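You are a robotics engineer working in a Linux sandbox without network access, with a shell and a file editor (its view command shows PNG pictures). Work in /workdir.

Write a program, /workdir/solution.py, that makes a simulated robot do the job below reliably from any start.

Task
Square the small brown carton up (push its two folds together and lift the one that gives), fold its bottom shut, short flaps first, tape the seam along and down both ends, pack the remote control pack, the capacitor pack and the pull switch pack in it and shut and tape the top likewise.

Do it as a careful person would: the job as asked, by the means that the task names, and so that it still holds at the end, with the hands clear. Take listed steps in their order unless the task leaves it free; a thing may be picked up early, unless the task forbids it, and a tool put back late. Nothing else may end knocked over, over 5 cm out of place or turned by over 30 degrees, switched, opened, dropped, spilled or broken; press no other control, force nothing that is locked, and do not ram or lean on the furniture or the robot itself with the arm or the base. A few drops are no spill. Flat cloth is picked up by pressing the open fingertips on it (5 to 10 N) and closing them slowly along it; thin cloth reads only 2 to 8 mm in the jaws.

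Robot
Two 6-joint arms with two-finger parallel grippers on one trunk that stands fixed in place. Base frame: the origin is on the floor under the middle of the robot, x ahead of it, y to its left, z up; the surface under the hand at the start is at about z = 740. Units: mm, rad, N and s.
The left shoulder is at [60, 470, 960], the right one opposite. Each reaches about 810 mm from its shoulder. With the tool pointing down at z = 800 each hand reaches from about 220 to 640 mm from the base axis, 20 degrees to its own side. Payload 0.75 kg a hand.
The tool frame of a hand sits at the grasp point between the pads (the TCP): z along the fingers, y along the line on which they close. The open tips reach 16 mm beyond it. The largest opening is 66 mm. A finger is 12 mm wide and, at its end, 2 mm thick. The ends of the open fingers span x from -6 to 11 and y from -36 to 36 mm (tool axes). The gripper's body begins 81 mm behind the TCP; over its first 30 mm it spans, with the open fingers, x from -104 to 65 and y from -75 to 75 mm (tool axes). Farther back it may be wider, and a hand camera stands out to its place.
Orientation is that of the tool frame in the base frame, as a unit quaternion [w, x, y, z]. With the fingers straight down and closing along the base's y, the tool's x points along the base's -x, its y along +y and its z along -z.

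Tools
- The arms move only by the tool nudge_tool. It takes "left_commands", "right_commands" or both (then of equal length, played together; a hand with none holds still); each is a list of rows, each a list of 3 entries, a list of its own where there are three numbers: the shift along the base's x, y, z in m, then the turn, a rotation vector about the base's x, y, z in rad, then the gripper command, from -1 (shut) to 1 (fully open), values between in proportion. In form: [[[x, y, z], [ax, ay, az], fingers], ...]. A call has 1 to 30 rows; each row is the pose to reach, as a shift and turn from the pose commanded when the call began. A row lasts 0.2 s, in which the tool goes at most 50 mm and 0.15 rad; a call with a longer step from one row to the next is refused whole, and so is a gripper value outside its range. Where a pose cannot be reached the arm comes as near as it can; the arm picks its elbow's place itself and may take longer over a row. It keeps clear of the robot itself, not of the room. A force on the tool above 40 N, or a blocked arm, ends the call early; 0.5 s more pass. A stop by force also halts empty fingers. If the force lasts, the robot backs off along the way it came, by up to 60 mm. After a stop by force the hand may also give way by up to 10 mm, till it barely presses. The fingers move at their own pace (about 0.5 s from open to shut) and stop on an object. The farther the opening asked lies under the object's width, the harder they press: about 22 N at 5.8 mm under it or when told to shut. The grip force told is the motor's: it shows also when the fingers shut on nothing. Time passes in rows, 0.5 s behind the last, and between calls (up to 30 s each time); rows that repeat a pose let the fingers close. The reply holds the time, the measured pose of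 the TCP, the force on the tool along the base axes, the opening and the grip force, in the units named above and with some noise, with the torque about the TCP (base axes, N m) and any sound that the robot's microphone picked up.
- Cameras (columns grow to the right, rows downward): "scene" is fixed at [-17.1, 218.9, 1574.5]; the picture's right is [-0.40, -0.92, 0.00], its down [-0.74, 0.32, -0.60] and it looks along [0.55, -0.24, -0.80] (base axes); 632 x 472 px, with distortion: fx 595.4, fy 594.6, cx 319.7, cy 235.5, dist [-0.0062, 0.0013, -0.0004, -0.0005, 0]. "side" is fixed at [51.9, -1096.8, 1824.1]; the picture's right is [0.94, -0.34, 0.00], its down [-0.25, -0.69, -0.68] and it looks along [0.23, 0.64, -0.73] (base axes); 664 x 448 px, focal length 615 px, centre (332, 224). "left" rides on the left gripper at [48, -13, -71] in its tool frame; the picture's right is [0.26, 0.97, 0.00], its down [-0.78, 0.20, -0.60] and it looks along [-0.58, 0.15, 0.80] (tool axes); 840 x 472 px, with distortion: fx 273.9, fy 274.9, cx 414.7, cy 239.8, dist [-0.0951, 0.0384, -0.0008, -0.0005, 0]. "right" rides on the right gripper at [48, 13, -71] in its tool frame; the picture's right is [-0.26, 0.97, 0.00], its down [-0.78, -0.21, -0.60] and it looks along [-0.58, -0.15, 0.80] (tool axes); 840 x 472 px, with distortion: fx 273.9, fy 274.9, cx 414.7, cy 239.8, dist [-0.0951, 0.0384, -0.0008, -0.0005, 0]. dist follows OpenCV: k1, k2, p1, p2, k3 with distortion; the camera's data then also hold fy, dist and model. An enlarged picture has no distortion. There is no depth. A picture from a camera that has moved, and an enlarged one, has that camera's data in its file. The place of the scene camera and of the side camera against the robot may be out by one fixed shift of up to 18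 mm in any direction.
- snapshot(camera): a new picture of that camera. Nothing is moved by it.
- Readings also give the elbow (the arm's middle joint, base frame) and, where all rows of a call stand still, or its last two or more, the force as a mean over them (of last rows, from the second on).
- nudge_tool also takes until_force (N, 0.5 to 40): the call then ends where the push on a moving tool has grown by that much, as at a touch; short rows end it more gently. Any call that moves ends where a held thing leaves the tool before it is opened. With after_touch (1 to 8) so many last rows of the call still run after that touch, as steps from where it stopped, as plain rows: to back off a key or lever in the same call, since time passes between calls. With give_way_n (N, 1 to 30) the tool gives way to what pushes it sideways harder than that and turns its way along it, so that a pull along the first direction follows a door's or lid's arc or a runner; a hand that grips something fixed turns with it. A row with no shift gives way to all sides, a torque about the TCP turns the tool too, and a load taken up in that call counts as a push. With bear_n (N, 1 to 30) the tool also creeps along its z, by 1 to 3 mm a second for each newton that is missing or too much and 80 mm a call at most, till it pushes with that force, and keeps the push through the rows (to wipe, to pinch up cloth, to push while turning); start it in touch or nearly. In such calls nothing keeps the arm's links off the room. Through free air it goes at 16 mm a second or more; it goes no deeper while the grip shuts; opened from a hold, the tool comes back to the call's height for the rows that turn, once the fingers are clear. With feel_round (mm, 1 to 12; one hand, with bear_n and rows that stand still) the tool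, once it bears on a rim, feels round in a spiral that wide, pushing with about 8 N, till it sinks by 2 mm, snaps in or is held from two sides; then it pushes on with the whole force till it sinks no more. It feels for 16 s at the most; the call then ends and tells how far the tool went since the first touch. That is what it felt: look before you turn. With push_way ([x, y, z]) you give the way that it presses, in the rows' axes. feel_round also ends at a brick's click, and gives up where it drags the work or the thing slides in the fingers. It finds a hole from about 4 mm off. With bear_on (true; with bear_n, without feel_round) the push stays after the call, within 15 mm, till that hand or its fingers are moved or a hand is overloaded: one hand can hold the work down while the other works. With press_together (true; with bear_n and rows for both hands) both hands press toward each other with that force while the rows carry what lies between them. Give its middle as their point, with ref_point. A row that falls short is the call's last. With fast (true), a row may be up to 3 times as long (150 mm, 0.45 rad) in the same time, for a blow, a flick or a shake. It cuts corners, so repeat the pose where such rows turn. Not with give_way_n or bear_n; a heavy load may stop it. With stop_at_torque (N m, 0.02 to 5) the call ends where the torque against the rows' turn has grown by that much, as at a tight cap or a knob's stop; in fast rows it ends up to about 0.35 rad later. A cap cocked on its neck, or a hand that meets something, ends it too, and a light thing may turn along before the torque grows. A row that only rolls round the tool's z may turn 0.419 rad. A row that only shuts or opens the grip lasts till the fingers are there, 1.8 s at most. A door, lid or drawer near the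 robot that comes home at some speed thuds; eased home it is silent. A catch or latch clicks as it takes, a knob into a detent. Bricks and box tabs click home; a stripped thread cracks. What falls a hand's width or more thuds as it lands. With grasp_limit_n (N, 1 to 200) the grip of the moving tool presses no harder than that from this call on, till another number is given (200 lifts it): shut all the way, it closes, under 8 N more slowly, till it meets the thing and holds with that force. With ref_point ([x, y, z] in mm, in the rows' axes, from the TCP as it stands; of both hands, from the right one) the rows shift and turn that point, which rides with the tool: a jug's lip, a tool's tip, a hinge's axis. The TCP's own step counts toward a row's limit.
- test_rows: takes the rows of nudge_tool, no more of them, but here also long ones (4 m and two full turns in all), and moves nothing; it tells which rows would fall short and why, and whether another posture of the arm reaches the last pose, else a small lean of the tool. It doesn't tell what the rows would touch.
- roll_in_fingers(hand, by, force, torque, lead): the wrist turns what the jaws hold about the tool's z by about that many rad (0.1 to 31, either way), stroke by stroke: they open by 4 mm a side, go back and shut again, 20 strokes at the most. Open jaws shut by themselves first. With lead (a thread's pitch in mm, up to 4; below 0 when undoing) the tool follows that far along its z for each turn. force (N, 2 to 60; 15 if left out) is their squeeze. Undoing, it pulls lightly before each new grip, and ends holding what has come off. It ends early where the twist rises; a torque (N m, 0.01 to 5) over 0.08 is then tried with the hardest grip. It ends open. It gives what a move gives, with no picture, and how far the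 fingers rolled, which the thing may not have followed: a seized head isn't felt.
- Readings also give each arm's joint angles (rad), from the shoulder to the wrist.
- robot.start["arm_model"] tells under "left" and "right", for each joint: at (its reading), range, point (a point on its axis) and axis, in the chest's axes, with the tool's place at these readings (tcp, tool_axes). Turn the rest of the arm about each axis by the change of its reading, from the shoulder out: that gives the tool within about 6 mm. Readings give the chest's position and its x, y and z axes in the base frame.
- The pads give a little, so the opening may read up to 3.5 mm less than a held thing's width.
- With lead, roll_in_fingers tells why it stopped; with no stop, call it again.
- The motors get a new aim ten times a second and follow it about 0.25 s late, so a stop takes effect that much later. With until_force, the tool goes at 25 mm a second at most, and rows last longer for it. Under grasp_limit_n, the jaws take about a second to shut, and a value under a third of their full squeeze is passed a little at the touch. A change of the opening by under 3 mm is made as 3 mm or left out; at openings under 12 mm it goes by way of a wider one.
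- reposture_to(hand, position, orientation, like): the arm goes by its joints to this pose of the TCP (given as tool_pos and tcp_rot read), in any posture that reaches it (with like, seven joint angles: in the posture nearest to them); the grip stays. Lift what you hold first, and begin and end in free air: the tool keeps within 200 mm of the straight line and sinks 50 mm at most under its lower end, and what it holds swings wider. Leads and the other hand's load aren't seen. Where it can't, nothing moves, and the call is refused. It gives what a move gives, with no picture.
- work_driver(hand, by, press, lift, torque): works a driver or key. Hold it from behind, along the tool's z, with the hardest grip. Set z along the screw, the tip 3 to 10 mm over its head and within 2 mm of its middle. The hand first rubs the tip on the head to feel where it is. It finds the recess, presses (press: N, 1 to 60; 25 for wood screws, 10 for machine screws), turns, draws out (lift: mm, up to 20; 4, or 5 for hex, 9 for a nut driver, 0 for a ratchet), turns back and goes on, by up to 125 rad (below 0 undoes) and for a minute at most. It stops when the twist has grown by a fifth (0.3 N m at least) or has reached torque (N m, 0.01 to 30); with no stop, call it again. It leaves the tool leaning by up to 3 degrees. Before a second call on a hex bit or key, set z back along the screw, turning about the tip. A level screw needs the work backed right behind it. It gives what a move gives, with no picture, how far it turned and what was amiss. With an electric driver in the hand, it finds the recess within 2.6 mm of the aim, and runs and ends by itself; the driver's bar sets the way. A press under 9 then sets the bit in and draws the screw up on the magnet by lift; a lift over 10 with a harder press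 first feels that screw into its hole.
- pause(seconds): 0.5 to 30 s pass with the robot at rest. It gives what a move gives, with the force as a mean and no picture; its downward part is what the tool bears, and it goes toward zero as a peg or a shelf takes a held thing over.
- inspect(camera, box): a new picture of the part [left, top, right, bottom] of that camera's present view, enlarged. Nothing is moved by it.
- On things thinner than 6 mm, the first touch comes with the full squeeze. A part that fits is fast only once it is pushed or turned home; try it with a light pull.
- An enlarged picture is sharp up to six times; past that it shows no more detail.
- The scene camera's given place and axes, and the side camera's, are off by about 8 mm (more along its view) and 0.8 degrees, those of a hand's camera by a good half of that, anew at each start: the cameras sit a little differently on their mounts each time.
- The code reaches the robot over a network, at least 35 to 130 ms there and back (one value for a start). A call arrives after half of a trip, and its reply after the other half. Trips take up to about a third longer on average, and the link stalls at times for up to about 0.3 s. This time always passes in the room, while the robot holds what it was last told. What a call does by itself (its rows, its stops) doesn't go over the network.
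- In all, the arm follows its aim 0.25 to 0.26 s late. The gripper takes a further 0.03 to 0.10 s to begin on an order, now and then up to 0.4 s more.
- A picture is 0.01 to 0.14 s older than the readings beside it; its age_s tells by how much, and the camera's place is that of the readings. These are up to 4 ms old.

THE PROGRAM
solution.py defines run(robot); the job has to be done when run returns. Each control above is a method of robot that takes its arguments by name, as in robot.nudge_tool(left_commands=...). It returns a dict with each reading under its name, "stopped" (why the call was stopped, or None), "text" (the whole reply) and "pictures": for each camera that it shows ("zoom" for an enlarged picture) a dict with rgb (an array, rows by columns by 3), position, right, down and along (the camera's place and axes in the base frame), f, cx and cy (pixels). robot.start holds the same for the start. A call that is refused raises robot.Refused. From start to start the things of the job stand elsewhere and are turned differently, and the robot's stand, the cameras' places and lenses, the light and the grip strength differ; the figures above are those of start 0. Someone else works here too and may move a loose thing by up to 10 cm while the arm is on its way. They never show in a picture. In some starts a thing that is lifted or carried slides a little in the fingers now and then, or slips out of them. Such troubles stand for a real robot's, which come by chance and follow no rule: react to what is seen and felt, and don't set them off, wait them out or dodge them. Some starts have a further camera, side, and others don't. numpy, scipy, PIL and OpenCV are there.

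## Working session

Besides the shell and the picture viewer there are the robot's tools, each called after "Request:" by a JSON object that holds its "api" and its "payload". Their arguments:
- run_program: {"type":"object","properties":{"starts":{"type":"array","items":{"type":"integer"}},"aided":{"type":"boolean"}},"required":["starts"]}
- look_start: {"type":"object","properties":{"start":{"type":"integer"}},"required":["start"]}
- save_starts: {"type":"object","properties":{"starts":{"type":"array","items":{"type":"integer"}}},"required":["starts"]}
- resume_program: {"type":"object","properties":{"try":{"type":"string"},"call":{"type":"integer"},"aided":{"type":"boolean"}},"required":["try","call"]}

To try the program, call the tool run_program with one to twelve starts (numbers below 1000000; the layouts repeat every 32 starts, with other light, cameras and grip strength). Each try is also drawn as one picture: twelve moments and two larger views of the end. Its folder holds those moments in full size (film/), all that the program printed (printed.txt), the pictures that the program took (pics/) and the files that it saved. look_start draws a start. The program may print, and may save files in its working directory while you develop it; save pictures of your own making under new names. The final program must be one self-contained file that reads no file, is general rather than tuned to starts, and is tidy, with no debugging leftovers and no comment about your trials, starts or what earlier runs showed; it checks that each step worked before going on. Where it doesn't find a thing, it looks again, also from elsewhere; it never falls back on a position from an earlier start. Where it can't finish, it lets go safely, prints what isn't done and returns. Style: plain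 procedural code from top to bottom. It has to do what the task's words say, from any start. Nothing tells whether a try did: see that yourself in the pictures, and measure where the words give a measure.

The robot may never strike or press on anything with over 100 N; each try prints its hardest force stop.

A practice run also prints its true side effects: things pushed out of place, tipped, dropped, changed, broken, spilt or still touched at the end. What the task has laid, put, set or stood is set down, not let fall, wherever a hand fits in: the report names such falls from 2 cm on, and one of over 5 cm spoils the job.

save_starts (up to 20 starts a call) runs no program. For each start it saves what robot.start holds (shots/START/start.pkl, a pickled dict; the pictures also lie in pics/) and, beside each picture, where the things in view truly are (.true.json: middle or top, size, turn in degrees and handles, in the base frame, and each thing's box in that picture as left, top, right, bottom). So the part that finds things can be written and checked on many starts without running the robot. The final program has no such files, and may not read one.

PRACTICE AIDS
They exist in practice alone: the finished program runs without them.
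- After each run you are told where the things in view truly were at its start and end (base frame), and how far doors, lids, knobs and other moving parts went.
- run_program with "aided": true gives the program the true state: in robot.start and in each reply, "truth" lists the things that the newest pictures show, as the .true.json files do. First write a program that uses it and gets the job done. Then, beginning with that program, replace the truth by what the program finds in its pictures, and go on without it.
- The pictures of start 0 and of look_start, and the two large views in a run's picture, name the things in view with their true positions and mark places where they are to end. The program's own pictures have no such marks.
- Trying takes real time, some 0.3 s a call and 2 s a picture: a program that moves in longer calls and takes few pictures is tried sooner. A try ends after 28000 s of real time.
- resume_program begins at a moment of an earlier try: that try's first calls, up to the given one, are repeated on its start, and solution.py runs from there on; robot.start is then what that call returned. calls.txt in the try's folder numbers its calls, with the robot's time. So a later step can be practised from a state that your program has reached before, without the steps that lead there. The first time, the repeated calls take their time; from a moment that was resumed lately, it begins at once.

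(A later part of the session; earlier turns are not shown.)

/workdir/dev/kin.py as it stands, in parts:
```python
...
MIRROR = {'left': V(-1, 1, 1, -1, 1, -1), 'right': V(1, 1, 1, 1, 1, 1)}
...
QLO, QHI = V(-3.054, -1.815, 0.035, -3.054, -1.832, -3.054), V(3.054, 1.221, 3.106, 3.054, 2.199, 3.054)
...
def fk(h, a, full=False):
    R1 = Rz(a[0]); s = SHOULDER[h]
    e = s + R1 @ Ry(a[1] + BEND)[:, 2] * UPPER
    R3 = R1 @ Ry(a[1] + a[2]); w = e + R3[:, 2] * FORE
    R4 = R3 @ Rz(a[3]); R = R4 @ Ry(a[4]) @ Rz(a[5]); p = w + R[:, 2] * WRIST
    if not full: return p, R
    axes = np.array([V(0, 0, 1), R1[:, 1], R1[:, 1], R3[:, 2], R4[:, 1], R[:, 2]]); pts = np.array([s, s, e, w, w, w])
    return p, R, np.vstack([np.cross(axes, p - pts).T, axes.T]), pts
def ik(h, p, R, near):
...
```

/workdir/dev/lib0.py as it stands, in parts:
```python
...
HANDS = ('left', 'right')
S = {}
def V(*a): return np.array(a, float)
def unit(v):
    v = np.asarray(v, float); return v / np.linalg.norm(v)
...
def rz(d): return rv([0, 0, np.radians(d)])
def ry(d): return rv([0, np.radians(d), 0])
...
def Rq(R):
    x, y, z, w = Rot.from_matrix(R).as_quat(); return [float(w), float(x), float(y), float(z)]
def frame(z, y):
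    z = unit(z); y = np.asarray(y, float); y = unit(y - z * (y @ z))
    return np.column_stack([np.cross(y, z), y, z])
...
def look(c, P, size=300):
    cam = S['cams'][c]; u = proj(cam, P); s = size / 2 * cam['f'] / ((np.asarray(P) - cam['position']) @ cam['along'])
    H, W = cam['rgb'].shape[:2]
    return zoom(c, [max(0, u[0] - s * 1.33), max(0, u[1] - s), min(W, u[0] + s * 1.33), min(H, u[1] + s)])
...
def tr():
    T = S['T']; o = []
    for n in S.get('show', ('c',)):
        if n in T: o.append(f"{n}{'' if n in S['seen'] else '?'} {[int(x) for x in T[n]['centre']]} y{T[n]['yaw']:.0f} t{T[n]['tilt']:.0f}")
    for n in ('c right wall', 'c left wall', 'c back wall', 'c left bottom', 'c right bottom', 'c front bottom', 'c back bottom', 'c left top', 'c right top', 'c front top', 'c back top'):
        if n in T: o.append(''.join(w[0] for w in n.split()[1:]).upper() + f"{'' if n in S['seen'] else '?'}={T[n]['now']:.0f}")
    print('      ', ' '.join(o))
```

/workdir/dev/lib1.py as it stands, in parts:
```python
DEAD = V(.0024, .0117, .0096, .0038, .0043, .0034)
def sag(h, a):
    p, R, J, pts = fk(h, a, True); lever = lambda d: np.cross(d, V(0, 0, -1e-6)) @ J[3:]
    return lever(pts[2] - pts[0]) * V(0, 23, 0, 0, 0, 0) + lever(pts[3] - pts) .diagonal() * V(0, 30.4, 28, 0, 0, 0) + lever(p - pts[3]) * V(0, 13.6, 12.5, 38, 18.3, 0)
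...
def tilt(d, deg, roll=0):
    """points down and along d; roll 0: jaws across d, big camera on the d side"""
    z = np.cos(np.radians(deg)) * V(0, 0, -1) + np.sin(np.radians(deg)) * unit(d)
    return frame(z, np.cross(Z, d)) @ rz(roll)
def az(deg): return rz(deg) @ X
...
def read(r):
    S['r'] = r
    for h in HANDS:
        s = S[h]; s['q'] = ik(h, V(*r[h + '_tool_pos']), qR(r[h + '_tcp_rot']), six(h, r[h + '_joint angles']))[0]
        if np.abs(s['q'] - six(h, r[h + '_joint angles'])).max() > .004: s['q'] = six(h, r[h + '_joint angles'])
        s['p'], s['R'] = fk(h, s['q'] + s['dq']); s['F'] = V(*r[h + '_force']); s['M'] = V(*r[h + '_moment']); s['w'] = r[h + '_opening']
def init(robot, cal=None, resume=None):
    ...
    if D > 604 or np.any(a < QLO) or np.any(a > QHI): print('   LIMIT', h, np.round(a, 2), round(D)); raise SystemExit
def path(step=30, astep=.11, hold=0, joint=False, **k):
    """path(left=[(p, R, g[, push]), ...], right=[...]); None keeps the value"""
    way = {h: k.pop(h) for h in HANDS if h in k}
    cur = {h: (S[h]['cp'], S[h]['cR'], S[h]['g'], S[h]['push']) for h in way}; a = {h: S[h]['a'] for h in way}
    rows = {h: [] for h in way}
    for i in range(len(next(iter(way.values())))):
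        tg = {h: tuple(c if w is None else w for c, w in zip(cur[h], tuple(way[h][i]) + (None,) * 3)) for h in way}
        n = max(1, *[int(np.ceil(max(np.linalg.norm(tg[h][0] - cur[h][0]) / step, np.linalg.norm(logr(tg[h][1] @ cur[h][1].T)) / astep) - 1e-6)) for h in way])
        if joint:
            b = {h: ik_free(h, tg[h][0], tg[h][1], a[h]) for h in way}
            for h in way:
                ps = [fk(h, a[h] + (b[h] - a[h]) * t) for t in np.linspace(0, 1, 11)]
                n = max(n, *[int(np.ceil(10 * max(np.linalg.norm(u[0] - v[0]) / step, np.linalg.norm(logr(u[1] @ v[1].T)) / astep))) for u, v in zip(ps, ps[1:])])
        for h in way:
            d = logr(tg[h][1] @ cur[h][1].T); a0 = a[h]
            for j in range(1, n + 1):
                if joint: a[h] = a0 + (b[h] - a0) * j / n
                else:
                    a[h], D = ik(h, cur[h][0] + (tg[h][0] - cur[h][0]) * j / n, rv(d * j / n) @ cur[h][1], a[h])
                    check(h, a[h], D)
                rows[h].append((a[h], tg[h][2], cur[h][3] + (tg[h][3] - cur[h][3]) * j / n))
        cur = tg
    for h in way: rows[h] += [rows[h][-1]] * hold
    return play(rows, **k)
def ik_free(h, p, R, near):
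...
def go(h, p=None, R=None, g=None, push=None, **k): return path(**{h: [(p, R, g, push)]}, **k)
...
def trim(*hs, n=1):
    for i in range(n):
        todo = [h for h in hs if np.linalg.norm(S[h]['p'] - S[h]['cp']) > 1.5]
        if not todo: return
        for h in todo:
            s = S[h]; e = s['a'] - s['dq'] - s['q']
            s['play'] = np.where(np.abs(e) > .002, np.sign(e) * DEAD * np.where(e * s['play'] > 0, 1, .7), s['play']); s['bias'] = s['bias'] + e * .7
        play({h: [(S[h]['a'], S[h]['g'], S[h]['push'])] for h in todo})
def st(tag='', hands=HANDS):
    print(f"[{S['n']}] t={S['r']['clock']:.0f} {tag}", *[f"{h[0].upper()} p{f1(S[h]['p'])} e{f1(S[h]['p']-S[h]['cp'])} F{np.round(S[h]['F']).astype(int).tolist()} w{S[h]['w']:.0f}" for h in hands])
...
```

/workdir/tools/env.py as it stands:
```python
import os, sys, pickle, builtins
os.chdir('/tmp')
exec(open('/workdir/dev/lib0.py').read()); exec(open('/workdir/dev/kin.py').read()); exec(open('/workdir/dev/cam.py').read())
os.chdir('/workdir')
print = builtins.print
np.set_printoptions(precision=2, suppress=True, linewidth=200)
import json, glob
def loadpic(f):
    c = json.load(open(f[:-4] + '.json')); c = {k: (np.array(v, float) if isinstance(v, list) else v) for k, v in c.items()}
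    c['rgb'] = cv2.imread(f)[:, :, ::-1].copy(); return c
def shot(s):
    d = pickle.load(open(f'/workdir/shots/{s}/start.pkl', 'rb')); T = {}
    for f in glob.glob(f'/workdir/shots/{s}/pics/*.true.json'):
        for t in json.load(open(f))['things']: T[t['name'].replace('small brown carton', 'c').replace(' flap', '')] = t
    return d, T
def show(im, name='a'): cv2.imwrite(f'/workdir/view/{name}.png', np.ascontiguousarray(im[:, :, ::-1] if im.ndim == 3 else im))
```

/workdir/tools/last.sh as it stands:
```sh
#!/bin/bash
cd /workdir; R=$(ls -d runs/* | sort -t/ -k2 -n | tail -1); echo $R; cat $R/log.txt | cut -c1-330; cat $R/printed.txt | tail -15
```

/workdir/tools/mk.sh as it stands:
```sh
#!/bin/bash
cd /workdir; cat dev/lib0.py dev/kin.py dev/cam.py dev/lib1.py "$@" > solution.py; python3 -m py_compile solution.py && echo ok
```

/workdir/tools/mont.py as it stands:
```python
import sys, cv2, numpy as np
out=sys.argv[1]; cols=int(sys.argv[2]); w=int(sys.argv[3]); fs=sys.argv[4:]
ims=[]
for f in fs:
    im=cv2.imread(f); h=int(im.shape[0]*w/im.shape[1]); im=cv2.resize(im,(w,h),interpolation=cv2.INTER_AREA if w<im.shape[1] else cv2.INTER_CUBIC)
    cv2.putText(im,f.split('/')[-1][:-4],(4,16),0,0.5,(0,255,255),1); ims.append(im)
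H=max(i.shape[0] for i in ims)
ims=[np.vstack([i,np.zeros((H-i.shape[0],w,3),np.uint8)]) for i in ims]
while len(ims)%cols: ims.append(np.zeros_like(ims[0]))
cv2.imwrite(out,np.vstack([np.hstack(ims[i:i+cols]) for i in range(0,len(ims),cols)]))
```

View /workdir/view/a.png

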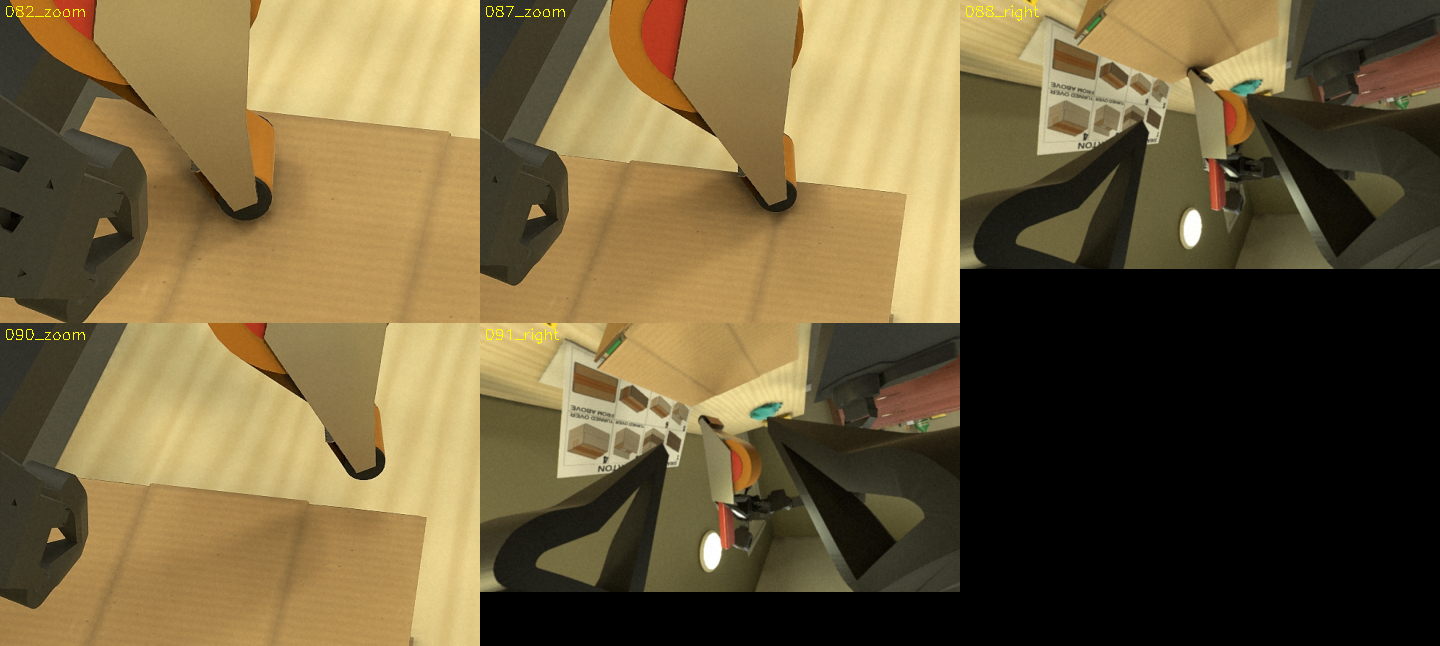

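```bash
cd /workdir
cat > tools/body.py <<'E'
from scipy.spatial import cKDTree
def boxpts(lo, hi, d=12):
    ax = [np.linspace(a, b, max(2, int(np.ceil((b-a)/d))+1)) for a, b in zip(lo, hi)]
    g = np.stack(np.meshgrid(*ax, indexing='ij'), -1).reshape(-1, 3)
    return g[np.any((np.abs(g-lo) < 1e-6) | (np.abs(g-hi) < 1e-6), 1)]
def handpts(h, w, tips=True):
    sg = 1 if h == 'right' else -1
    P = [boxpts(V(-40,-77,-105), V(15,77,-75)), boxpts(V(-40,-35,-200), V(25,35,-105)), boxpts(V(-115,-22,-140), V(-65,22,-95)), boxpts(V(-70,-18,-150), V(-40,18,-120)), boxpts(V(42,13*sg-8,-84), V(58,13*sg+8,-66))]
    for z in np.linspace(16 if tips else -5, -70, 9):
        f = min(1, (16-z)/73)
        for s in (-1, 1):
            P.append([[x, s*(w/2+y), z] for x in np.linspace(-5.5-26*f, 5.5+12.5*f, 3) for y in (6*f, 2.3+31*f)])
    return np.vstack(P)
def tube(a, b, r):
    d = unit(b-a); e1 = unit(np.cross(d, V(.1,.2,1))); e2 = np.cross(d, e1)
    return np.array([a+(b-a)*t+r*(np.cos(p)*e1+np.sin(p)*e2) for t in np.linspace(0,1,12) for p in np.arange(8)*np.pi/4])
def armpts(h, a, w=66, tips=True):
    p, R, J, pts = fk(h, a, True)
    return np.vstack([p + handpts(h, w, tips) @ R.T, tube(pts[2], pts[3], 36), tube(pts[0], pts[2], 42)])
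GUNPTS = np.vstack([boxpts(V(-154,-27,-15), V(-24,-6,15)), [[34+54*np.cos(p), 14+54*np.sin(p), z] for p in np.arange(24)*np.pi/12 for z in (-29,0,24)], [[141+12*np.cos(p), -47.5+12*np.sin(p), z] for p in np.arange(8)*np.pi/4 for z in (-29,0,24)], [[e, n, -29] for e, n in ((-40,-35),(-40,25),(20,-40),(80,-45),(110,-10))]])
def gap(A, B): return cKDTree(A).query(B)[0].min()
def boxdist(P, c, R, half):
    d = np.abs((P-c) @ R) - half
    return (np.linalg.norm(np.maximum(d, 0), axis=1) + np.minimum(d.max(1), 0)).min()
E
cat > /tmp/s1.py <<'E'
exec(open('/workdir/tools/env.py').read()); exec(open('/workdir/tools/body.py').read())
X,Y,Z=np.eye(3); az=lambda d: rz(d)@X
sind = lambda d: np.sin(np.radians(d)); cosd = lambda d: np.cos(np.radians(d))
ROLLER=V(141,-47.5,0); PINCH=V(-44,-16.5,-9)
def gp(P,t,lean,beta):
    e = -Z*cosd(lean) - t*sind(lean); k = np.cross(Z, t); G = np.column_stack([e, np.cross(k, e), k])
    R = G @ frame(V(sind(beta),0,-cosd(beta)), -Y); c = P - G@ROLLER
    return c + G@PINCH, R, c, G
def track(c,psi,beta,l0):
    t=az(psi); out=[]
    for s,z,lean in [(-127,-55,l0),(-127,0,l0/2),(-113,13,0),(-60,13,10),(0,13,20),(60,13,35),(113,13,50),(127,0,53),(127,-55,53),(127,-60,30)]:
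        out.append(gp(c+t*s+Z*z,t,lean,beta))
    return out
def ev(c,psi,beta,l0):
    best=None
    for a0 in (V(-1,0,1.5,0,1,0),V(-1,0,1.5,1.5,1,-1.5),V(-1,0,1.5,-1.5,1,1.5),V(-1,0,1.5,1.5,-1,-1.5)):
        a=a0; A=[];D=[]
        for p,R,_,_ in track(c,psi,beta,l0):
            a,d=ik('left',p,R,a); A.append(a); D.append(d)
        A=np.array(A); m=min((A-QLO).min(),(QHI-A).min())
        if best is None or m>best[0]: best=(m,max(D),min(D),np.degrees(np.abs(A[:,4]).min()),np.degrees(np.abs(np.diff(A,axis=0)).max()))
    return best
if __name__=='__main__':
  for beta in (15,30,45,55):
    for psi in (15,30,45,60,75,90):
        o=[]
        for xc in (320,420):
          for yc in (0,80):
            r=np.array([ev(V(xc,yc,z),psi,beta,-20) for z in (920,848)])
            o.append('m%.1f D%3.0f J5 %2.0f dq%3.0f'%(r[:,0].min(),r[:,1].max(),r[:,3].min(),r[:,4].max()))
        print(beta,psi,' | '.join(o))
E
python3 /tmp/s1.py
```

```text
15 15 m0.3 D559 J5  4 dq 58 | m0.4 D533 J5  4 dq 85 | m-0.2 D650 J5  6 dq 78 | m-0.2 D628 J5 11 dq 55
15 30 m0.6 D473 J5  7 dq 62 | m0.6 D452 J5  4 dq 83 | m0.3 D565 J5  6 dq 72 | m0.3 D547 J5  5 dq 60
15 45 m0.5 D522 J5 11 dq 66 | m0.7 D445 J5  6 dq 83 | m0.5 D525 J5  2 dq 68 | m0.6 D461 J5  9 dq 63
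15 60 m0.2 D595 J5 16 dq 83 | m0.5 D517 J5 11 dq 89 | m0.1 D601 J5  9 dq 99 | m0.5 D523 J5 13 dq 66
15 75 m-0.1 D662 J5 28 dq 55 | m0.2 D584 J5 19 dq 81 | m-0.1 D673 J5 22 dq 67 | m0.2 D596 J5 18 dq 84
15 90 m-0.1 D721 J5 56 dq 53 | m-0.1 D642 J5 41 dq 47 | m-0.1 D738 J5 40 dq 48 | m-0.1 D662 J5 29 dq 55
30 15 m0.1 D607 J5  9 dq 73 | m0.3 D582 J5  7 dq 91 | m-0.1 D698 J5  6 dq 89 | m-0.1 D676 J5  2 dq 92
30 30 m0.5 D519 J5  9 dq 77 | m0.6 D501 J5  7 dq 91 | m0.1 D611 J5 16 dq 65 | m0.2 D595 J5  9 dq 83
30 45 m0.5 D559 J5  6 dq 76 | m0.7 D483 J5  7 dq 57 | m0.5 D561 J5 13 dq 72 | m0.5 D508 J5 10 dq 87
30 60 m-0.0 D629 J5  7 dq 76 | m0.5 D552 J5 16 dq 98 | m-0.0 D635 J5 13 dq 73 | m0.5 D559 J5  6 dq 74
30 75 m-0.0 D693 J5  6 dq 90 | m0.1 D615 J5  3 dq 68 | m-0.0 D705 J5  5 dq 77 | m-0.0 D629 J5  6 dq 87
30 90 m-0.0 D748 J5 29 dq 59 | m-0.0 D671 J5  5 dq 92 | m-0.0 D767 J5 15 dq 85 | m-0.0 D692 J5  5 dq 87
45 15 m-0.1 D658 J5 33 dq 47 | m-0.1 D632 J5 30 dq 57 | m-0.1 D748 J5 25 dq 44 | m-0.1 D725 J5 20 dq 62
45 30 m0.4 D571 J5 33 dq 31 | m0.5 D552 J5 31 dq 37 | m-0.1 D662 J5 39 dq 37 | m-0.1 D646 J5 33 dq 52
45 45 m0.3 D601 J5 29 dq 43 | m0.7 D526 J5 29 dq 43 | m0.2 D607 J5 37 dq 29 | m0.4 D559 J5 33 dq 32
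45 60 m0.0 D667 J5 20 dq 68 | m0.4 D591 J5 25 dq 69 | m0.0 D676 J5 28 dq 50 | m0.3 D601 J5 28 dq 46
45 75 m-0.1 D726 J5  1 dq 81 | m0.1 D649 J5 12 dq 66 | m0.0 D741 J5 10 dq 69 | m0.0 D667 J5 19 dq 69
45 90 m0.0 D775 J5  6 dq 78 | m0.0 D699 J5 15 dq 75 | m0.0 D798 J5 11 dq 71 | m0.0 D724 J5  2 dq 77
55 15 m-0.1 D691 J5 46 dq 43 | m-0.0 D664 J5 41 dq 49 | m-0.1 D780 J5 39 dq 33 | m-0.1 D756 J5 32 dq 49
55 30 m0.2 D605 J5 49 dq 27 | m0.4 D586 J5 46 dq 26 | m-0.1 D696 J5 56 dq 43 | m-0.1 D679 J5 47 dq 47
55 45 m0.1 D631 J5 45 dq 31 | m0.6 D557 J5 44 dq 29 | m0.1 D639 J5 54 dq 30 | m0.3 D593 J5 49 dq 22
55 60 m0.1 D693 J5 32 dq 49 | m0.2 D618 J5 38 dq 46 | m0.1 D705 J5 41 dq 41 | m0.1 D631 J5 44 dq 32
55 75 m0.1 D748 J5 17 dq 71 | m0.1 D672 J5 25 dq 59 | m0.0 D766 J5 25 dq 50 | m0.1 D692 J5 31 dq 46
55 90 m0.0 D793 J5 11 dq 75 | m-0.0 D718 J5 14 dq 91 | m0.0 D818 J5 14 dq 93 | m0.1 D746 J5 16 dq 76
```

```bash
cd /workdir; cat > tools/dry.py <<'E'
import sys, os
exec(open('/workdir/tools/env.py').read()); exec(open('/workdir/tools/body.py').read()); exec(open('/workdir/dev/lib1.py').read())
for f in sys.argv[1:]: exec(open(f).read())
DRY = True
class Rb: start = {}
def call(name, **k): S['n'] += 1; return {'stopped': None}
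snap = look = tr = st = trim = sync = lambda *a, **k: None
def mark(n): print('-- mark', n)
def gun(*a): pass
def check(h, a, D):
    if D > 604 or np.any(a < QLO) or np.any(a > QHI): S['lim'] = f'LIMIT {h} {np.round(a,2)} {D:.0f}'
def play(rows, **k):
    n = len(next(iter(rows.values()))); g = 999; o = {h: [] for h in rows}
    for i in range(n):
        for h in rows: S[h]['a'], S[h]['g'], S[h]['push'] = rows[h][i]
        P = {h: armpts(h, S[h]['a'], 33*(1+S[h]['g']), False) for h in HANDS}
        if S.get('holding'):
            p, R = fk('left', S['left']['a']); P['left'] = np.vstack([P['left'], p + (S['gp'] + GUNPTS @ S['gR'].T) @ R.T])
        g = min(g, gap(P['left'], P['right']))
        for h in rows:
            a = S[h]['a']; pts = fk(h, a, True)[3]; q = P[h]; st_ = q[(q[:, 0] < 150) & (abs(q[:, 1]) < 330)]
            o[h].append(np.r_[q[:, 2].min()-740, st_[:, 2].min()-833 if len(st_) else 99, np.linalg.norm(pts[3]-pts[0]), np.degrees(a[3:]), boxdist(armpts(h, a, 33*(1+S[h]['g']), False), *S['box']) if S.get('box') else 99])
    s = f"L{sys._getframe(2).f_lineno if sys._getframe(2).f_code.co_name not in ('go','by') else sys._getframe(3).f_lineno} n{n} gap {g:.0f}"
    for h in rows:
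        S[h]['cp'], S[h]['cR'] = S[h]['p'], S[h]['R'] = fk(h, S[h]['a']); A = np.array(o[h]); lo, hi = A.min(0), A.max(0)
        s += f" | {h[0]} tab {lo[0]:.0f}" + (f" stand {lo[1]:.0f}" if lo[1] < 60 else '') + (f" box {lo[6]:.0f}" if lo[6] < 30 else '') + f" D {lo[2]:.0f}..{hi[2]:.0f} J4 {A[0,3]:.0f}>{A[-1,3]:.0f} J5 {lo[4]:.0f}..{hi[4]:.0f} J6 {A[0,5]:.0f}>{A[-1,5]:.0f}"
    print(s, S.pop('lim', ''))
    return {'stopped': None}
run(Rb)
E
cat > dev/e15.py <<'E'
def run(robot):
    init(robot, resume='/workdir/runs/026_start24/b.pkl'); T = S['T']
    c0 = V(379, -19, 818)
    def clamp(c, M, d, F, sl=18, sr=18, z=0):
        """M: turn of the carton from lying; sl/sr: swing about the jaw line"""
        o = []
        for sg, s in ((1, sl), (-1, sr)):
            R = M @ tilt(-Y*sg, 90-s); o.append((c + M @ (Y*sg*(113.3+d)) + Z*z - R @ V(5.5 if s > 0 else -5.5, 0, 16)*0 - R @ V(-5.5*np.sign(s), 0, 16), R, .6, -M @ Y*sg*F))
        return o
    def both(*ps, **k):
        l, r = zip(*ps); path(left=list(l), right=list(r), **k); st(); tr()
    I = np.eye(3)
    both(clamp(c0, I, 50, 0, 35, 35, 70), joint=True)
    both(clamp(c0, I, 15, 0)); trim('left', 'right')
    both(clamp(c0, I, 0, 0), clamp(c0, I, 0, 8), step=6, hold=1)
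    c1 = V(355, 30, 910); c2 = V(335, 40, 880)
    both(clamp(c0 + Z*60, I, 0, 8), clamp(c1, ry(30), 0, 8), clamp(c1, ry(60), 0, 8, 10, 18), clamp(c1, ry(90), 0, 8, 0, 18), step=15)
    both(clamp(c1, rz(-22) @ ry(90), 0, 8, -12, 20), clamp(c2, rz(-45) @ ry(90), 0, 8, -22, 22), step=15)
    M = rz(-45) @ ry(90); c2[2] = 865
    both(clamp(c2, M, 0, 8, -22, 22), step=5)
    both(clamp(c2, M, 0, 0, -22, 22), clamp(c2, M, 30, 0, -22, 22), step=10)
    look('scene', c2, 450); look('side', c2, 450); mark('a')
E
python3 tools/dry.py dev/e15.py
```

```text
L11 n11 gap 261 | l tab 35 D 354..362 J4 -93>-80 J5 45..49 J6 145>126 | r tab 130 D 340..422 J4 10>77 J5 53..59 J6 -60>-128 
L11 n3 gap 292 | l tab 43 D 351..363 J4 -91>-107 J5 52..63 J6 138>157 | r tab 43 D 337..349 J4 87>102 J5 56..66 J6 -140>-158 
L11 n5 gap 262 | l tab 43 D 365..370 J4 -107>-108 J5 62..63 J6 156>156 | r tab 43 D 351..354 J4 103>104 J5 65..66 J6 -158>-158 
L11 n20 gap 262 | l tab 58 D 319..367 J4 -107>-109 J5 60..82 J6 154>69 | r tab 58 D 345..402 J4 103>97 J5 63..85 J6 -156>-56 
L11 n10 gap 259 | l tab 63 D 340..477 J4 -106>-87 J5 83..93 J6 66>48 | r tab 63 stand 12 D 267..376 J4 103>179 J5 78..82 J6 -61>-90 LIMIT right [ 1.15  0.59  2.42  3.12  1.43 -1.57] 268
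L11 n3 gap 263 | l tab 48 D 478..480 J4 -87>-87 J5 93..93 J6 49>50 | r tab 48 stand -3 D 270..273 J4 179>179 J5 83..85 J6 -90>-90 LIMIT right [ 1.15  0.65  2.4   3.12  1.48 -1.57] 273
L11 n4 gap 263 | l tab 48 D 480..493 J4 -87>-85 J5 93..95 J6 50>47 | r tab 48 stand -3 D 247..273 J4 179>181 J5 85..90 J6 -90>-90 LIMIT right [ 1.19  0.64  2.5   3.16  1.57 -1.57] 247
-- mark a
```

```bash
cd /workdir; cat >> dev/lib1.py <<'E'
def branch(h, p, R, flip):
    a, D = ik(h, p, R, np.zeros(6))
    if (a[4] < 0) != flip: a = a + V(0, 0, 0, np.pi, -2 * a[4], np.pi)
    a[[3, 5]] = (a[[3, 5]] + np.pi) % (2 * np.pi) - np.pi; check(h, a, D)
    return a
def jump(h, p, R, g=None, push=None, flip=False):
    s = S[h]; a = branch(h, p, R, flip)
    if globals().get('DRY'): return play({h: [(s['a'] + (a - s['a']) * t, s['g'] if g is None else g, O) for t in np.linspace(0, 1, 12)]})
    if g is not None and g != s['g']: go(h, g=g)
    pl = np.clip(4 * (a - s['a']), -DEAD, DEAD); ac = a - s['dq'] - sag(h, a) + pl; s['cmd'] = fk(h, ac)
    call('reposture_to', hand=h, position=s['cmd'][0].tolist(), orientation=Rq(s['cmd'][1]), like=np.insert(ac * MIRROR[h], 2, 0).tolist())
    s.update(a=a, play=pl, bias=np.zeros(6), push=np.zeros(3)); s['cp'], s['cR'] = fk(h, a)
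    if np.abs(s['q'] + s['dq'] - a).max() > .1: print('JUMP OFF', h, s['q'], a, S['r']['text']); raise SystemExit
def both(*ps, **k):
    l, r = zip(*ps); path(left=list(l), right=list(r), **k); st(); tr()
E
cat > dev/e15.py <<'E'
def run(robot):
    init(robot, resume='/workdir/runs/026_start24/b.pkl'); T = S['T']
    c0 = V(379, -19, 818)
    def clamp(c, M, d, F, s=0, z=0):
        """M: turn of the carton from lying; s: swing about the jaw line"""
        o = []
        for sg in (1, -1):
            R = M @ ry(-90) @ tilt(-Y*sg, 90-s); o.append((c + M @ (Y*sg*(113.3+d) + Z*14) + Z*z - R @ V(-5.5*np.sign(s), 0, 16), R, .4, -M @ Y*sg*F))
        return o
    I = np.eye(3)
    path(left=[(S['left']['cp'] + V(0, 40, 120),)], right=[(S['right']['cp'] + V(0, -30, 20),)])
    for h, p in zip(HANDS, clamp(c0, I, 70, 0, 0, 90)): jump(h, *p, flip=True)
    both(clamp(c0, I, 20, 0)); trim('left', 'right')
    both(clamp(c0, I, 0, 0), clamp(c0, I, 0, 8), step=6, hold=1)
    c1 = V(360, 30, 910); c2 = V(345, 40, 880)
    both(clamp(c0 + Z*60, I, 0, 8), clamp(c1, ry(30), 0, 8), clamp(c1, ry(60), 0, 8, 8), clamp(c1, ry(90), 0, 8, 20), step=15)
    both(clamp(c1, rz(-22) @ ry(90), 0, 8, 28), clamp(c2, rz(-45) @ ry(90), 0, 8, 32), step=15)
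    M = rz(-45) @ ry(90); c2[2] = 865
    both(clamp(c2, M, 0, 8, 32), step=5)
    both(clamp(c2, M, 0, 0, 32), clamp(c2, M, 25, 0, 32), clamp(c2, M, 50, 0, 32, 110), step=15)
    look('scene', c2, 450); look('side', c2, 450); mark('a')
E
python3 tools/dry.py dev/e15.py
```

```text
L11 n5 gap 265 | l tab 47 D 344..355 J4 -90>-73 J5 44..49 J6 143>124 | r tab 159 D 419..428 J4 4>4 J5 60..62 J6 -53>-56 
L12 n12 gap 310 | l tab 59 D 334..344 J4 -73>76 J5 -83..49 J6 124>65 
L12 n12 gap 310 | r tab 101 D 325..419 J4 4>-82 J5 -86..62 J6 -56>-65 
L142 n4 gap 309 | l tab 15 D 340..371 J4 74>67 J5 -83..-83 J6 68>74 | r tab 15 D 331..359 J4 -79>-73 J5 -86..-86 J6 -69>-76 
L142 n6 gap 269 | l tab 15 D 373..379 J4 67>65 J5 -83..-82 J6 74>74 | r tab 15 D 360..365 J4 -72>-70 J5 -85..-84 J6 -76>-75 
L142 n20 gap 261 | l tab 30 D 321..374 J4 65>85 J5 -82..-62 J6 72>-39 | r tab 30 D 347..363 J4 -70>-79 J5 -84..-56 J6 -74>41 
L142 n10 gap 250 | l tab 130 D 368..556 J4 94>127 J5 -95..-64 J6 -44>-62 | r tab 130 D 285..341 J4 -72>53 J5 -49..-25 J6 39>-32 
L142 n3 gap 254 | l tab 115 D 556..556 J4 127>127 J5 -95..-94 J6 -61>-60 | r tab 115 D 301..301 J4 51>49 J5 -33..-32 J6 -31>-28 
L142 n11 gap 254 | l tab 115 D 556..588 J4 127>125 J5 -110..-94 J6 -60>-74 | r tab 115 D 276..301 J4 49>90 J5 -35..-28 J6 -28>-70 LIMIT left [-0.34  0.92  0.68  2.19 -1.93 -1.3 ] 588
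-- mark a
```

```bash
cd /workdir; cat > dev/e15.py <<'E'
def run(robot):
    init(robot, resume='/workdir/runs/026_start24/b.pkl'); T = S['T']
    c0 = V(379, -19, 818)
    def clamp(c, M, d, F, sl=0, sr=0, z=0):
        """M: turn of the carton from lying; s: swing about the jaw line"""
        o = []
        for sg, s in ((1, sl), (-1, sr)):
            R = M @ ry(-90) @ tilt(-Y*sg, 90-s); p = c + M @ (Y*sg*(113.3+d) + Z*14) + Z*z - R @ V(-5.5*np.sign(s), 0, 16)
            o.append((p, R @ rz(180*(sg > 0)), .4, -M @ Y*sg*F))
        return o
    I = np.eye(3)
    path(left=[(S['left']['cp'] + V(0, 40, 120),)], right=[(S['right']['cp'] + V(0, -30, 20),)])
    for h, p in zip(HANDS, clamp(c0, I, 70, 0, 0, 0, 90)): jump(h, *p, flip=h == 'right')
    both(clamp(c0, I, 20, 0)); trim('left', 'right')
    both(clamp(c0, I, 0, 0), clamp(c0, I, 0, 8), step=6, hold=1)
    c1 = V(360, 20, 910); c2 = V(345, 30, 880)
    both(clamp(c0 + Z*60, I, 0, 8), clamp(c1, ry(30), 0, 8), clamp(c1, ry(60), 0, 8, 8, 4), clamp(c1, ry(90), 0, 8, 20, 10), step=15)
    both(clamp(c1, rz(-22) @ ry(90), 0, 8, 28, 12), clamp(c2, rz(-45) @ ry(90), 0, 8, 32, 15), step=15)
    M = rz(-45) @ ry(90); c2[2] = 865
    both(clamp(c2, M, 0, 8, 32, 15), step=5)
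    both(clamp(c2, M, 0, 0, 32, 15), clamp(c2, M, 25, 0, 32, 15), clamp(c2, M, 35, 0, 32, 15, 150), step=15)
    look('scene', c2, 450); look('side', c2, 450); mark('a')
E
python3 tools/dry.py dev/e15.py; tools/mk.sh dev/e15.py
```

```text
L12 n5 gap 265 | l tab 47 D 344..355 J4 -90>-73 J5 44..49 J6 143>124 | r tab 159 D 419..428 J4 4>4 J5 60..62 J6 -53>-56 
L13 n12 gap 300 | l tab 104 D 334..344 J4 -73>-104 J5 49..83 J6 124>65 
L13 n12 gap 310 | r tab 101 D 325..419 J4 4>-82 J5 -86..62 J6 -56>-65 
L142 n4 gap 309 | l tab 15 D 340..371 J4 -106>-113 J5 83..83 J6 68>74 | r tab 15 D 331..359 J4 -79>-73 J5 -86..-86 J6 -69>-76 
L142 n6 gap 269 | l tab 15 D 373..379 J4 -113>-115 J5 82..83 J6 74>74 | r tab 15 D 360..365 J4 -72>-70 J5 -85..-84 J6 -76>-75 
L142 n20 gap 264 | l tab 30 D 325..374 J4 -115>-96 J5 61..81 J6 72>-39 | r tab 30 D 348..360 J4 -70>-71 J5 -84..-67 J6 -74>31 
L142 n10 gap 256 | l tab 97 D 371..561 J4 -87>-53 J5 63..95 J6 -45>-63 | r tab 100 stand 53 D 254..328 J4 -63>35 J5 -64..-57 J6 26>-11 
L142 n3 gap 261 | l tab 82 D 560..560 J4 -53>-53 J5 94..95 J6 -63>-62 | r tab 85 stand 38 D 272..274 J4 35>34 J5 -61..-60 J6 -11>-9 
L142 n14 gap 261 | l tab 82 D 560..596 J4 -53>-58 J5 94..112 J6 -62>-82 | r tab 85 stand 34 D 246..274 J4 34>59 J5 -64..-40 J6 -9>-41 
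-- mark a
ok
```

Request:
{"api": "resume_program", "payload": {"try": "026_start24", "call": 25, "aided": true}}

```text
start 24: the program ran to its end; ended at 68 s after 14 calls; force stops 0; side effects: spares carton is still touched; spares carton right is still touched; spares carton left is still touched; picture: runs/031_start24/film.png
truly, at the start (base frame, mm): small brown carton middle [378.0, 115.0, 742.0], turned -90.0 degrees; remote control pack middle [573.0, -40.0, 755.0], turned -91.0 degrees; small brown carton inside top [333.0, 115.0, 818.0], turned -90.0 degrees; capacitor pack middle [573.0, -215.0, 759.0], turned -88.0 degrees; pull switch pack middle [483.0, -225.0, 757.0], turned -91.0 degrees; small brown carton left bottom flap middle [293.0, 150.0, 748.0], turned to 0.0 degrees (shut 90.0, open 0.0); small brown carton left wall middle [378.0, 150.0, 748.0], turned to 2.0 degrees (shut 90.0, open 0.0); small brown carton front bottom flap middle [289.0, 115.0, 742.0], turned to 0.0 degrees (shut 90.0, open 0.0); small brown carton back bottom flap middle [289.0, -35.0, 751.0], turned to 0.0 degrees (shut 90.0, open 0.0); small brown carton right bottom flap middle [293.0, -70.0, 744.0], turned to -0.0 degrees (shut 90.0, open 0.0); small brown carton back wall middle [378.0, -35.0, 751.0], turned to 178.0 degrees (shut 90.0, open 0.0); small brown carton left top flap middle [463.0, 150.0, 748.0], turned to 0.0 degrees (shut 90.0, open 0.0); small brown carton right wall middle [378.0, -70.0, 744.0], turned to 2.0 degrees (shut 90.0, open 0.0); small brown carton front top flap middle [467.0, 115.0, 742.0], turned to 0.0 degrees (shut 90.0, open 0.0); small brown carton back top flap middle [467.0, -35.0, 751.0], turned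 to 0.0 degrees (shut 90.0, open 0.0); small brown carton right top flap middle [463.0, -70.0, 744.0], turned to -0.0 degrees (shut 90.0, open 0.0)
truly, at the end (base frame, mm): small brown carton middle [351.0, 53.0, 866.0], turned -163.0 degrees; remote control pack middle [575.0, -40.0, 755.0], turned -92.0 degrees; small brown carton inside top [374.0, -20.0, 911.0], turned -163.0 degrees; capacitor pack middle [573.0, -215.0, 759.0], turned -88.0 degrees; pull switch pack middle [483.0, -225.0, 757.0], turned -91.0 degrees; small brown carton right wall middle [282.0, -48.0, 866.0], turned to 102.5 degrees (shut 90.0, open 0.0); small brown carton right bottom flap middle [282.0, -48.0, 951.0], turned to 0.0 degrees (shut 90.0, open 0.0); small brown carton right top flap middle [282.0, -48.0, 782.0], turned to -0.0 degrees (shut 90.0, open 0.0); small brown carton left wall middle [495.0, 20.0, 866.0], turned to 102.5 degrees (shut 90.0, open 0.0); small brown carton left bottom flap middle [495.0, 20.0, 951.0], turned to 0.0 degrees (shut 90.0, open 0.0); small brown carton left top flap middle [495.0, 20.0, 782.0], turned to 0.0 degrees (shut 90.0, open 0.0); small brown carton front bottom flap middle [351.0, 53.0, 955.0], turned to 0.0 degrees (shut 90.0, open 0.0); small brown carton front top flap middle [350.0, 53.0, 778.0], turned to -0.5 degrees (shut 90.0, open 0.0); small brown carton back wall middle [427.0, -81.0, 866.0], turned to 77.5 degrees (shut 90.0, open 0.0); small brown carton back bottom flap middle [427.0, -81.0, 955.0], turned to 0.0 degrees (shut 90.0, open 0.0); small brown carton back top flap middle [426.0, -80.0, 778.0], turned to 0.4 degrees (shut 90.0, open 0.0)
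truly, parts that move: small brown carton left bottom flap turns from 90 (shut) to 0 (open) degrees: 0 at the start, 0 to 0 on the way, 0 at the end; small brown carton left wall turns from 90 (shut) to 0 (open) degrees: 2 at the start, 2 to 118.9 on the way, 102.5 at the end; small brown carton front bottom flap turns from 90 (shut) to 0 (open) degrees: 0 at the start, 0 to 0 on the way, 0 at the end; small brown carton back bottom flap turns from 90 (shut) to 0 (open) degrees: 0 at the start, 0 to 0 on the way, 0 at the end; small brown carton right bottom flap turns from 90 (shut) to 0 (open) degrees: -0 at the start, -0 to -0 on the way, 0 at the end; small brown carton back wall turns from 90 (shut) to 0 (open) degrees: 178 at the start, 61.1 to 178 on the way, 77.5 at the end; small brown carton left top flap turns from 90 (shut) to 0 (open) degrees: 0 at the start, 0 to 0 on the way, 0 at the end; small brown carton right wall turns from 90 (shut) to 0 (open) degrees: 2 at the start, 2 to 118.9 on the way, 102.5 at the end
```

```bash
cd /workdir; tools/last.sh | sed 's/ LW.*//'; R=$(ls -d runs/* | tail -1); python3 tools/mont.py view/a.png 2 600 $(ls $R/pics/*.png | tail -2); tail -14 $R/calls.txt | tr '\n' ';'
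```

```text
runs/031_start24
[31] t=55  L p[376.7, 128.7, 831.9] e[-2.3, -1.6, -0.1] F[-3, 1, 4] w47 R p[377.6, -168.2, 832.3] e[-1.4, 0.1, 0.3] F[-3, -1, 4] w47
       c [379, -14, 742] y-90 t0 RW=86
[33] t=58  L p[383.2, 111.6, 833.4] e[4.2, 1.3, 1.4] F[-4, 12, 3] w47 R p[379.7, -147.5, 832.8] e[0.7, 0.8, 0.8] F[-2, -10, 2] w47
       c [381, -18, 742] y-90 t0 RW=90
[34] t=63  L p[376.3, 151.8, 911.2] e[2.3, 1.6, 0.9] F[0, 8, -4] w47 R p[374.0, -110.0, 905.6] e[0.0, -0.0, -1.8] F[-1, -7, -5] w47
       c [284, 19, 899] y-91 t90 RW=91
[35] t=65  L p[431.9, 95.5, 889.3] e[-14.7, -16.4, 5.5] F[-8, 5, 2] w47 R p[270.1, -71.4, 882.5] e[7.2, 0.5, 3.7] F[-2, -3, 4] w47
       c [328, 35, 866] y-164 t90 RW=119
[36] t=67  L p[431.8, 95.7, 872.5] e[-14.9, -16.1, 3.7] F[3, 1, 4] w47 R p[268.9, -70.3, 869.2] e[6.0, 1.6, 5.4] F[-2, -5, 4] w47
       c [328, 35, 866] y-164 t90 RW=119
   TEXT ["right hand out of reach, approached as far as the arm can: row 1 (row 1: the arm would meet the robot's body; short by 15.0 mm and 0.035 rad)"]
[37] t=67  L p[451.7, 115.3, 871.5] e[-19.7, -21.3, -147.3] F[-8, 5, 0] w47 R p[268.9, -70.3, 868.8] e[30.8, 26.4, -145.0] F[-2, -3, 4] w47
       c [350, 53, 866] y-163 t90 RW=103
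MARK a call 39
26 45.8 s nudge_tool;27 47.0 s nudge_tool;28 48.6 s reposture_to;29 50.1 s nudge_tool;30 53.8 s reposture_to;31 55.2 s nudge_tool;32 56.0 s nudge_tool;33 57.9 s nudge_tool;34 62.7 s nudge_tool;35 65.4 s nudge_tool;36 66.6 s nudge_tool;37 67.4 s nudge_tool;38 67.6 s inspect;39 67.7 s inspect;
```

View /workdir/view/a.png

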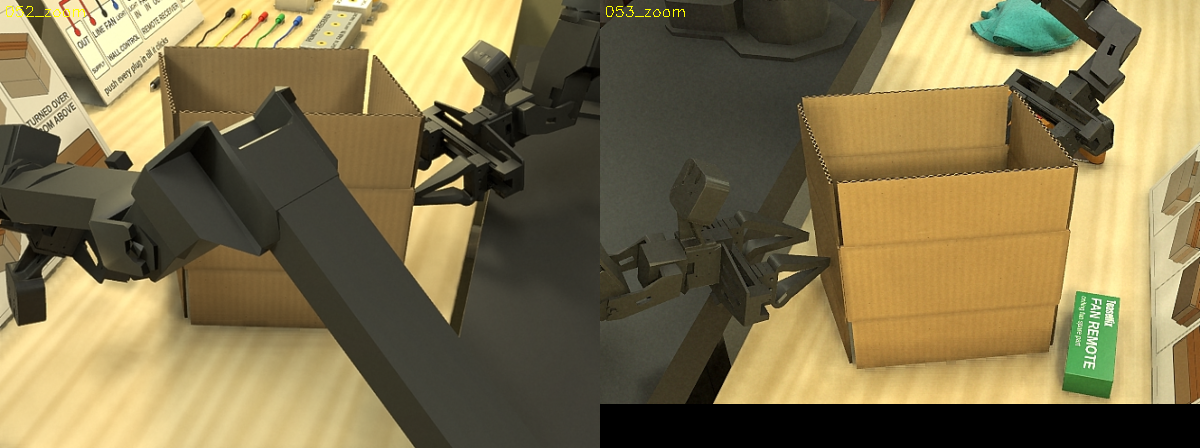

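```bash
cd /workdir; R=runs/031_start24; ls $R/film; python3 tools/mont.py view/a.png 3 500 $(ls $R/film/*.png | tail -6)
```

```text
00_44s.png
01_44s.png
02_50s.png
03_50s.png
04_50s.png
05_55s.png
06_55s.png
07_63s.png
08_63s.png
09_63s.png
10_68s.png
11_68s.png
```

View /workdir/view/a.png

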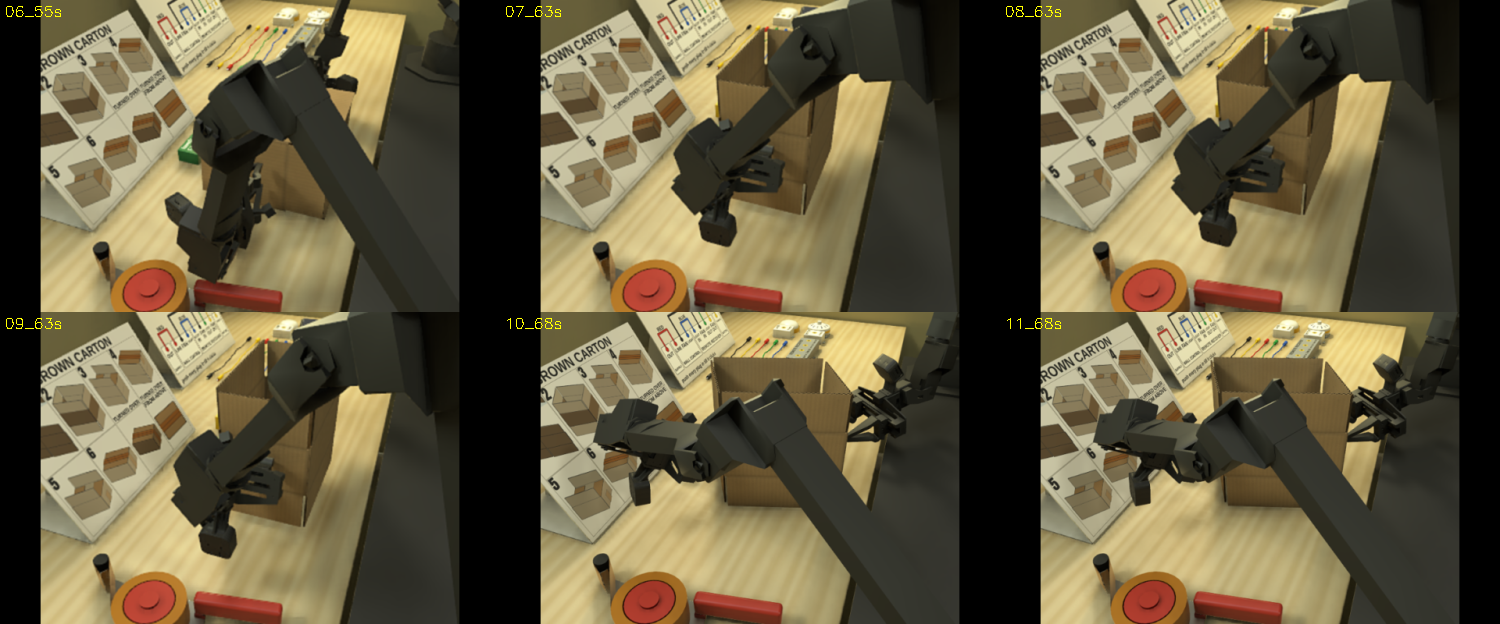

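```bash
cd /workdir
python3 - <<'E'
s=open('dev/lib1.py').read()
s=s.replace("def path(step=30, astep=.11, hold=0, joint=False, **k):","def path(step=30, astep=.11, hold=0, joint=False, qstep=None, **k):")
s=s.replace("    for h in way: rows[h] += [rows[h][-1]] * hold\n","""    if qstep:
        prev = {h: (S[h]['a'], S[h]['g'], S[h]['push']) for h in way}; fine = {h: [] for h in way}
        for i in range(len(rows[h])):
            m = max(1, *[int(np.ceil(np.abs(rows[h][i][0] - prev[h][0]).max() / qstep)) for h in way])
            for h in way:
                (a0, _, F0), (a1, g, F1) = prev[h], rows[h][i]; prev[h] = rows[h][i]
                fine[h] += [(a0 + (a1 - a0) * j / m, g, F0 + (F1 - F0) * j / m) for j in range(1, m + 1)]
        rows = fine
    for h in way: rows[h] += [rows[h][-1]] * hold
""")
open('dev/lib1.py','w').write(s)
E
cat > dev/e15.py <<'E'
def run(robot):
    init(robot, resume='/workdir/runs/026_start24/b.pkl'); T = S['T']
    c0 = V(379, -19, 818)
    def clamp(c, M, d, F, sl=0, sr=0, z=0):
        """M: turn of the carton from lying; s: swing about the jaw line"""
        o = []
        for sg, s in ((1, sl), (-1, sr)):
            R = M @ ry(-90) @ tilt(-Y*sg, 90-s); p = c + M @ (Y*sg*(113.3+d) + Z*14) + Z*z - R @ V(-5.5*np.sign(s), 0, 16)
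            o.append((p, R @ rz(180*(sg > 0)), .7, -M @ Y*sg*F))
        return o
    I = np.eye(3)
    path(left=[(S['left']['cp'] + V(0, 40, 120),)], right=[(S['right']['cp'] + V(0, -30, 20),)])
    for h, p in zip(HANDS, clamp(c0, I, 70, 0, 0, 0, 90)): jump(h, *p, flip=h == 'right')
    both(clamp(c0, I, 20, 0)); trim('left', 'right')
    both(clamp(c0, I, 0, 0), clamp(c0, I, 0, 10), step=6, hold=1)
    c1 = V(365, 20, 910); c2 = V(345, 40, 890)
    both(clamp(c0 + Z*60, I, 0, 10), clamp(c1, ry(30), 0, 10), clamp(c1, ry(60), 0, 10, 8, 4), clamp(c1, ry(90), 0, 10, 20, 10), step=15, qstep=.08)
    for a, sr in ((12, 14), (24, 18), (36, 24)): both(clamp(c1 + (c2-c1)*a/36, rz(-a) @ ry(90), 0, 10, 25, sr), step=15, qstep=.08)
    M = rz(-36) @ ry(90); c2[2] = 870
    both(clamp(c2, M, 0, 10, 25, 24), step=5)
    both(clamp(c2, M, 0, 0, 25, 24), clamp(c2, M, 20, 0, 25, 26, 10), clamp(c2, M, 35, 0, 25, 26, 150), step=15)
    look('side', c2, 450); mark('a')
E
python3 tools/dry.py dev/e15.py | tail -7; tools/mk.sh dev/e15.py
```

```text
L150 n36 gap 264 | l tab 30 D 329..374 J4 -115>-95 J5 61..81 J6 72>-40 | r tab 30 D 348..360 J4 -70>-72 J5 -84..-67 J6 -74>31 
L150 n6 gap 261 | l tab 96 D 355..404 J4 -92>-77 J5 62..67 J6 -42>-50 | r tab 122 D 302..349 J4 -69>-51 J5 -65..-57 J6 30>21 
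L150 n8 gap 260 | l tab 94 D 413..460 J4 -75>-68 J5 69..78 J6 -51>-53 | r tab 122 D 269..295 J4 -46>-21 J5 -56..-48 J6 20>9 
L150 n10 gap 259 | l tab 88 D 466..514 J4 -67>-61 J5 79..89 J6 -54>-57 | r tab 122 D 267..273 J4 -17>17 J5 -47..-38 J6 8>-9 
L150 n4 gap 260 | l tab 68 D 514..514 J4 -61>-61 J5 88..89 J6 -56>-55 | r tab 105 D 273..273 J4 17>16 J5 -42..-39 J6 -8>-7 
L150 n13 gap 260 | l tab 68 D 514..544 J4 -61>-61 J5 88..102 J6 -55>-72 | r tab 105 D 256..284 J4 16>69 J5 -42..-13 J6 -7>-62 
-- mark a
ok
```

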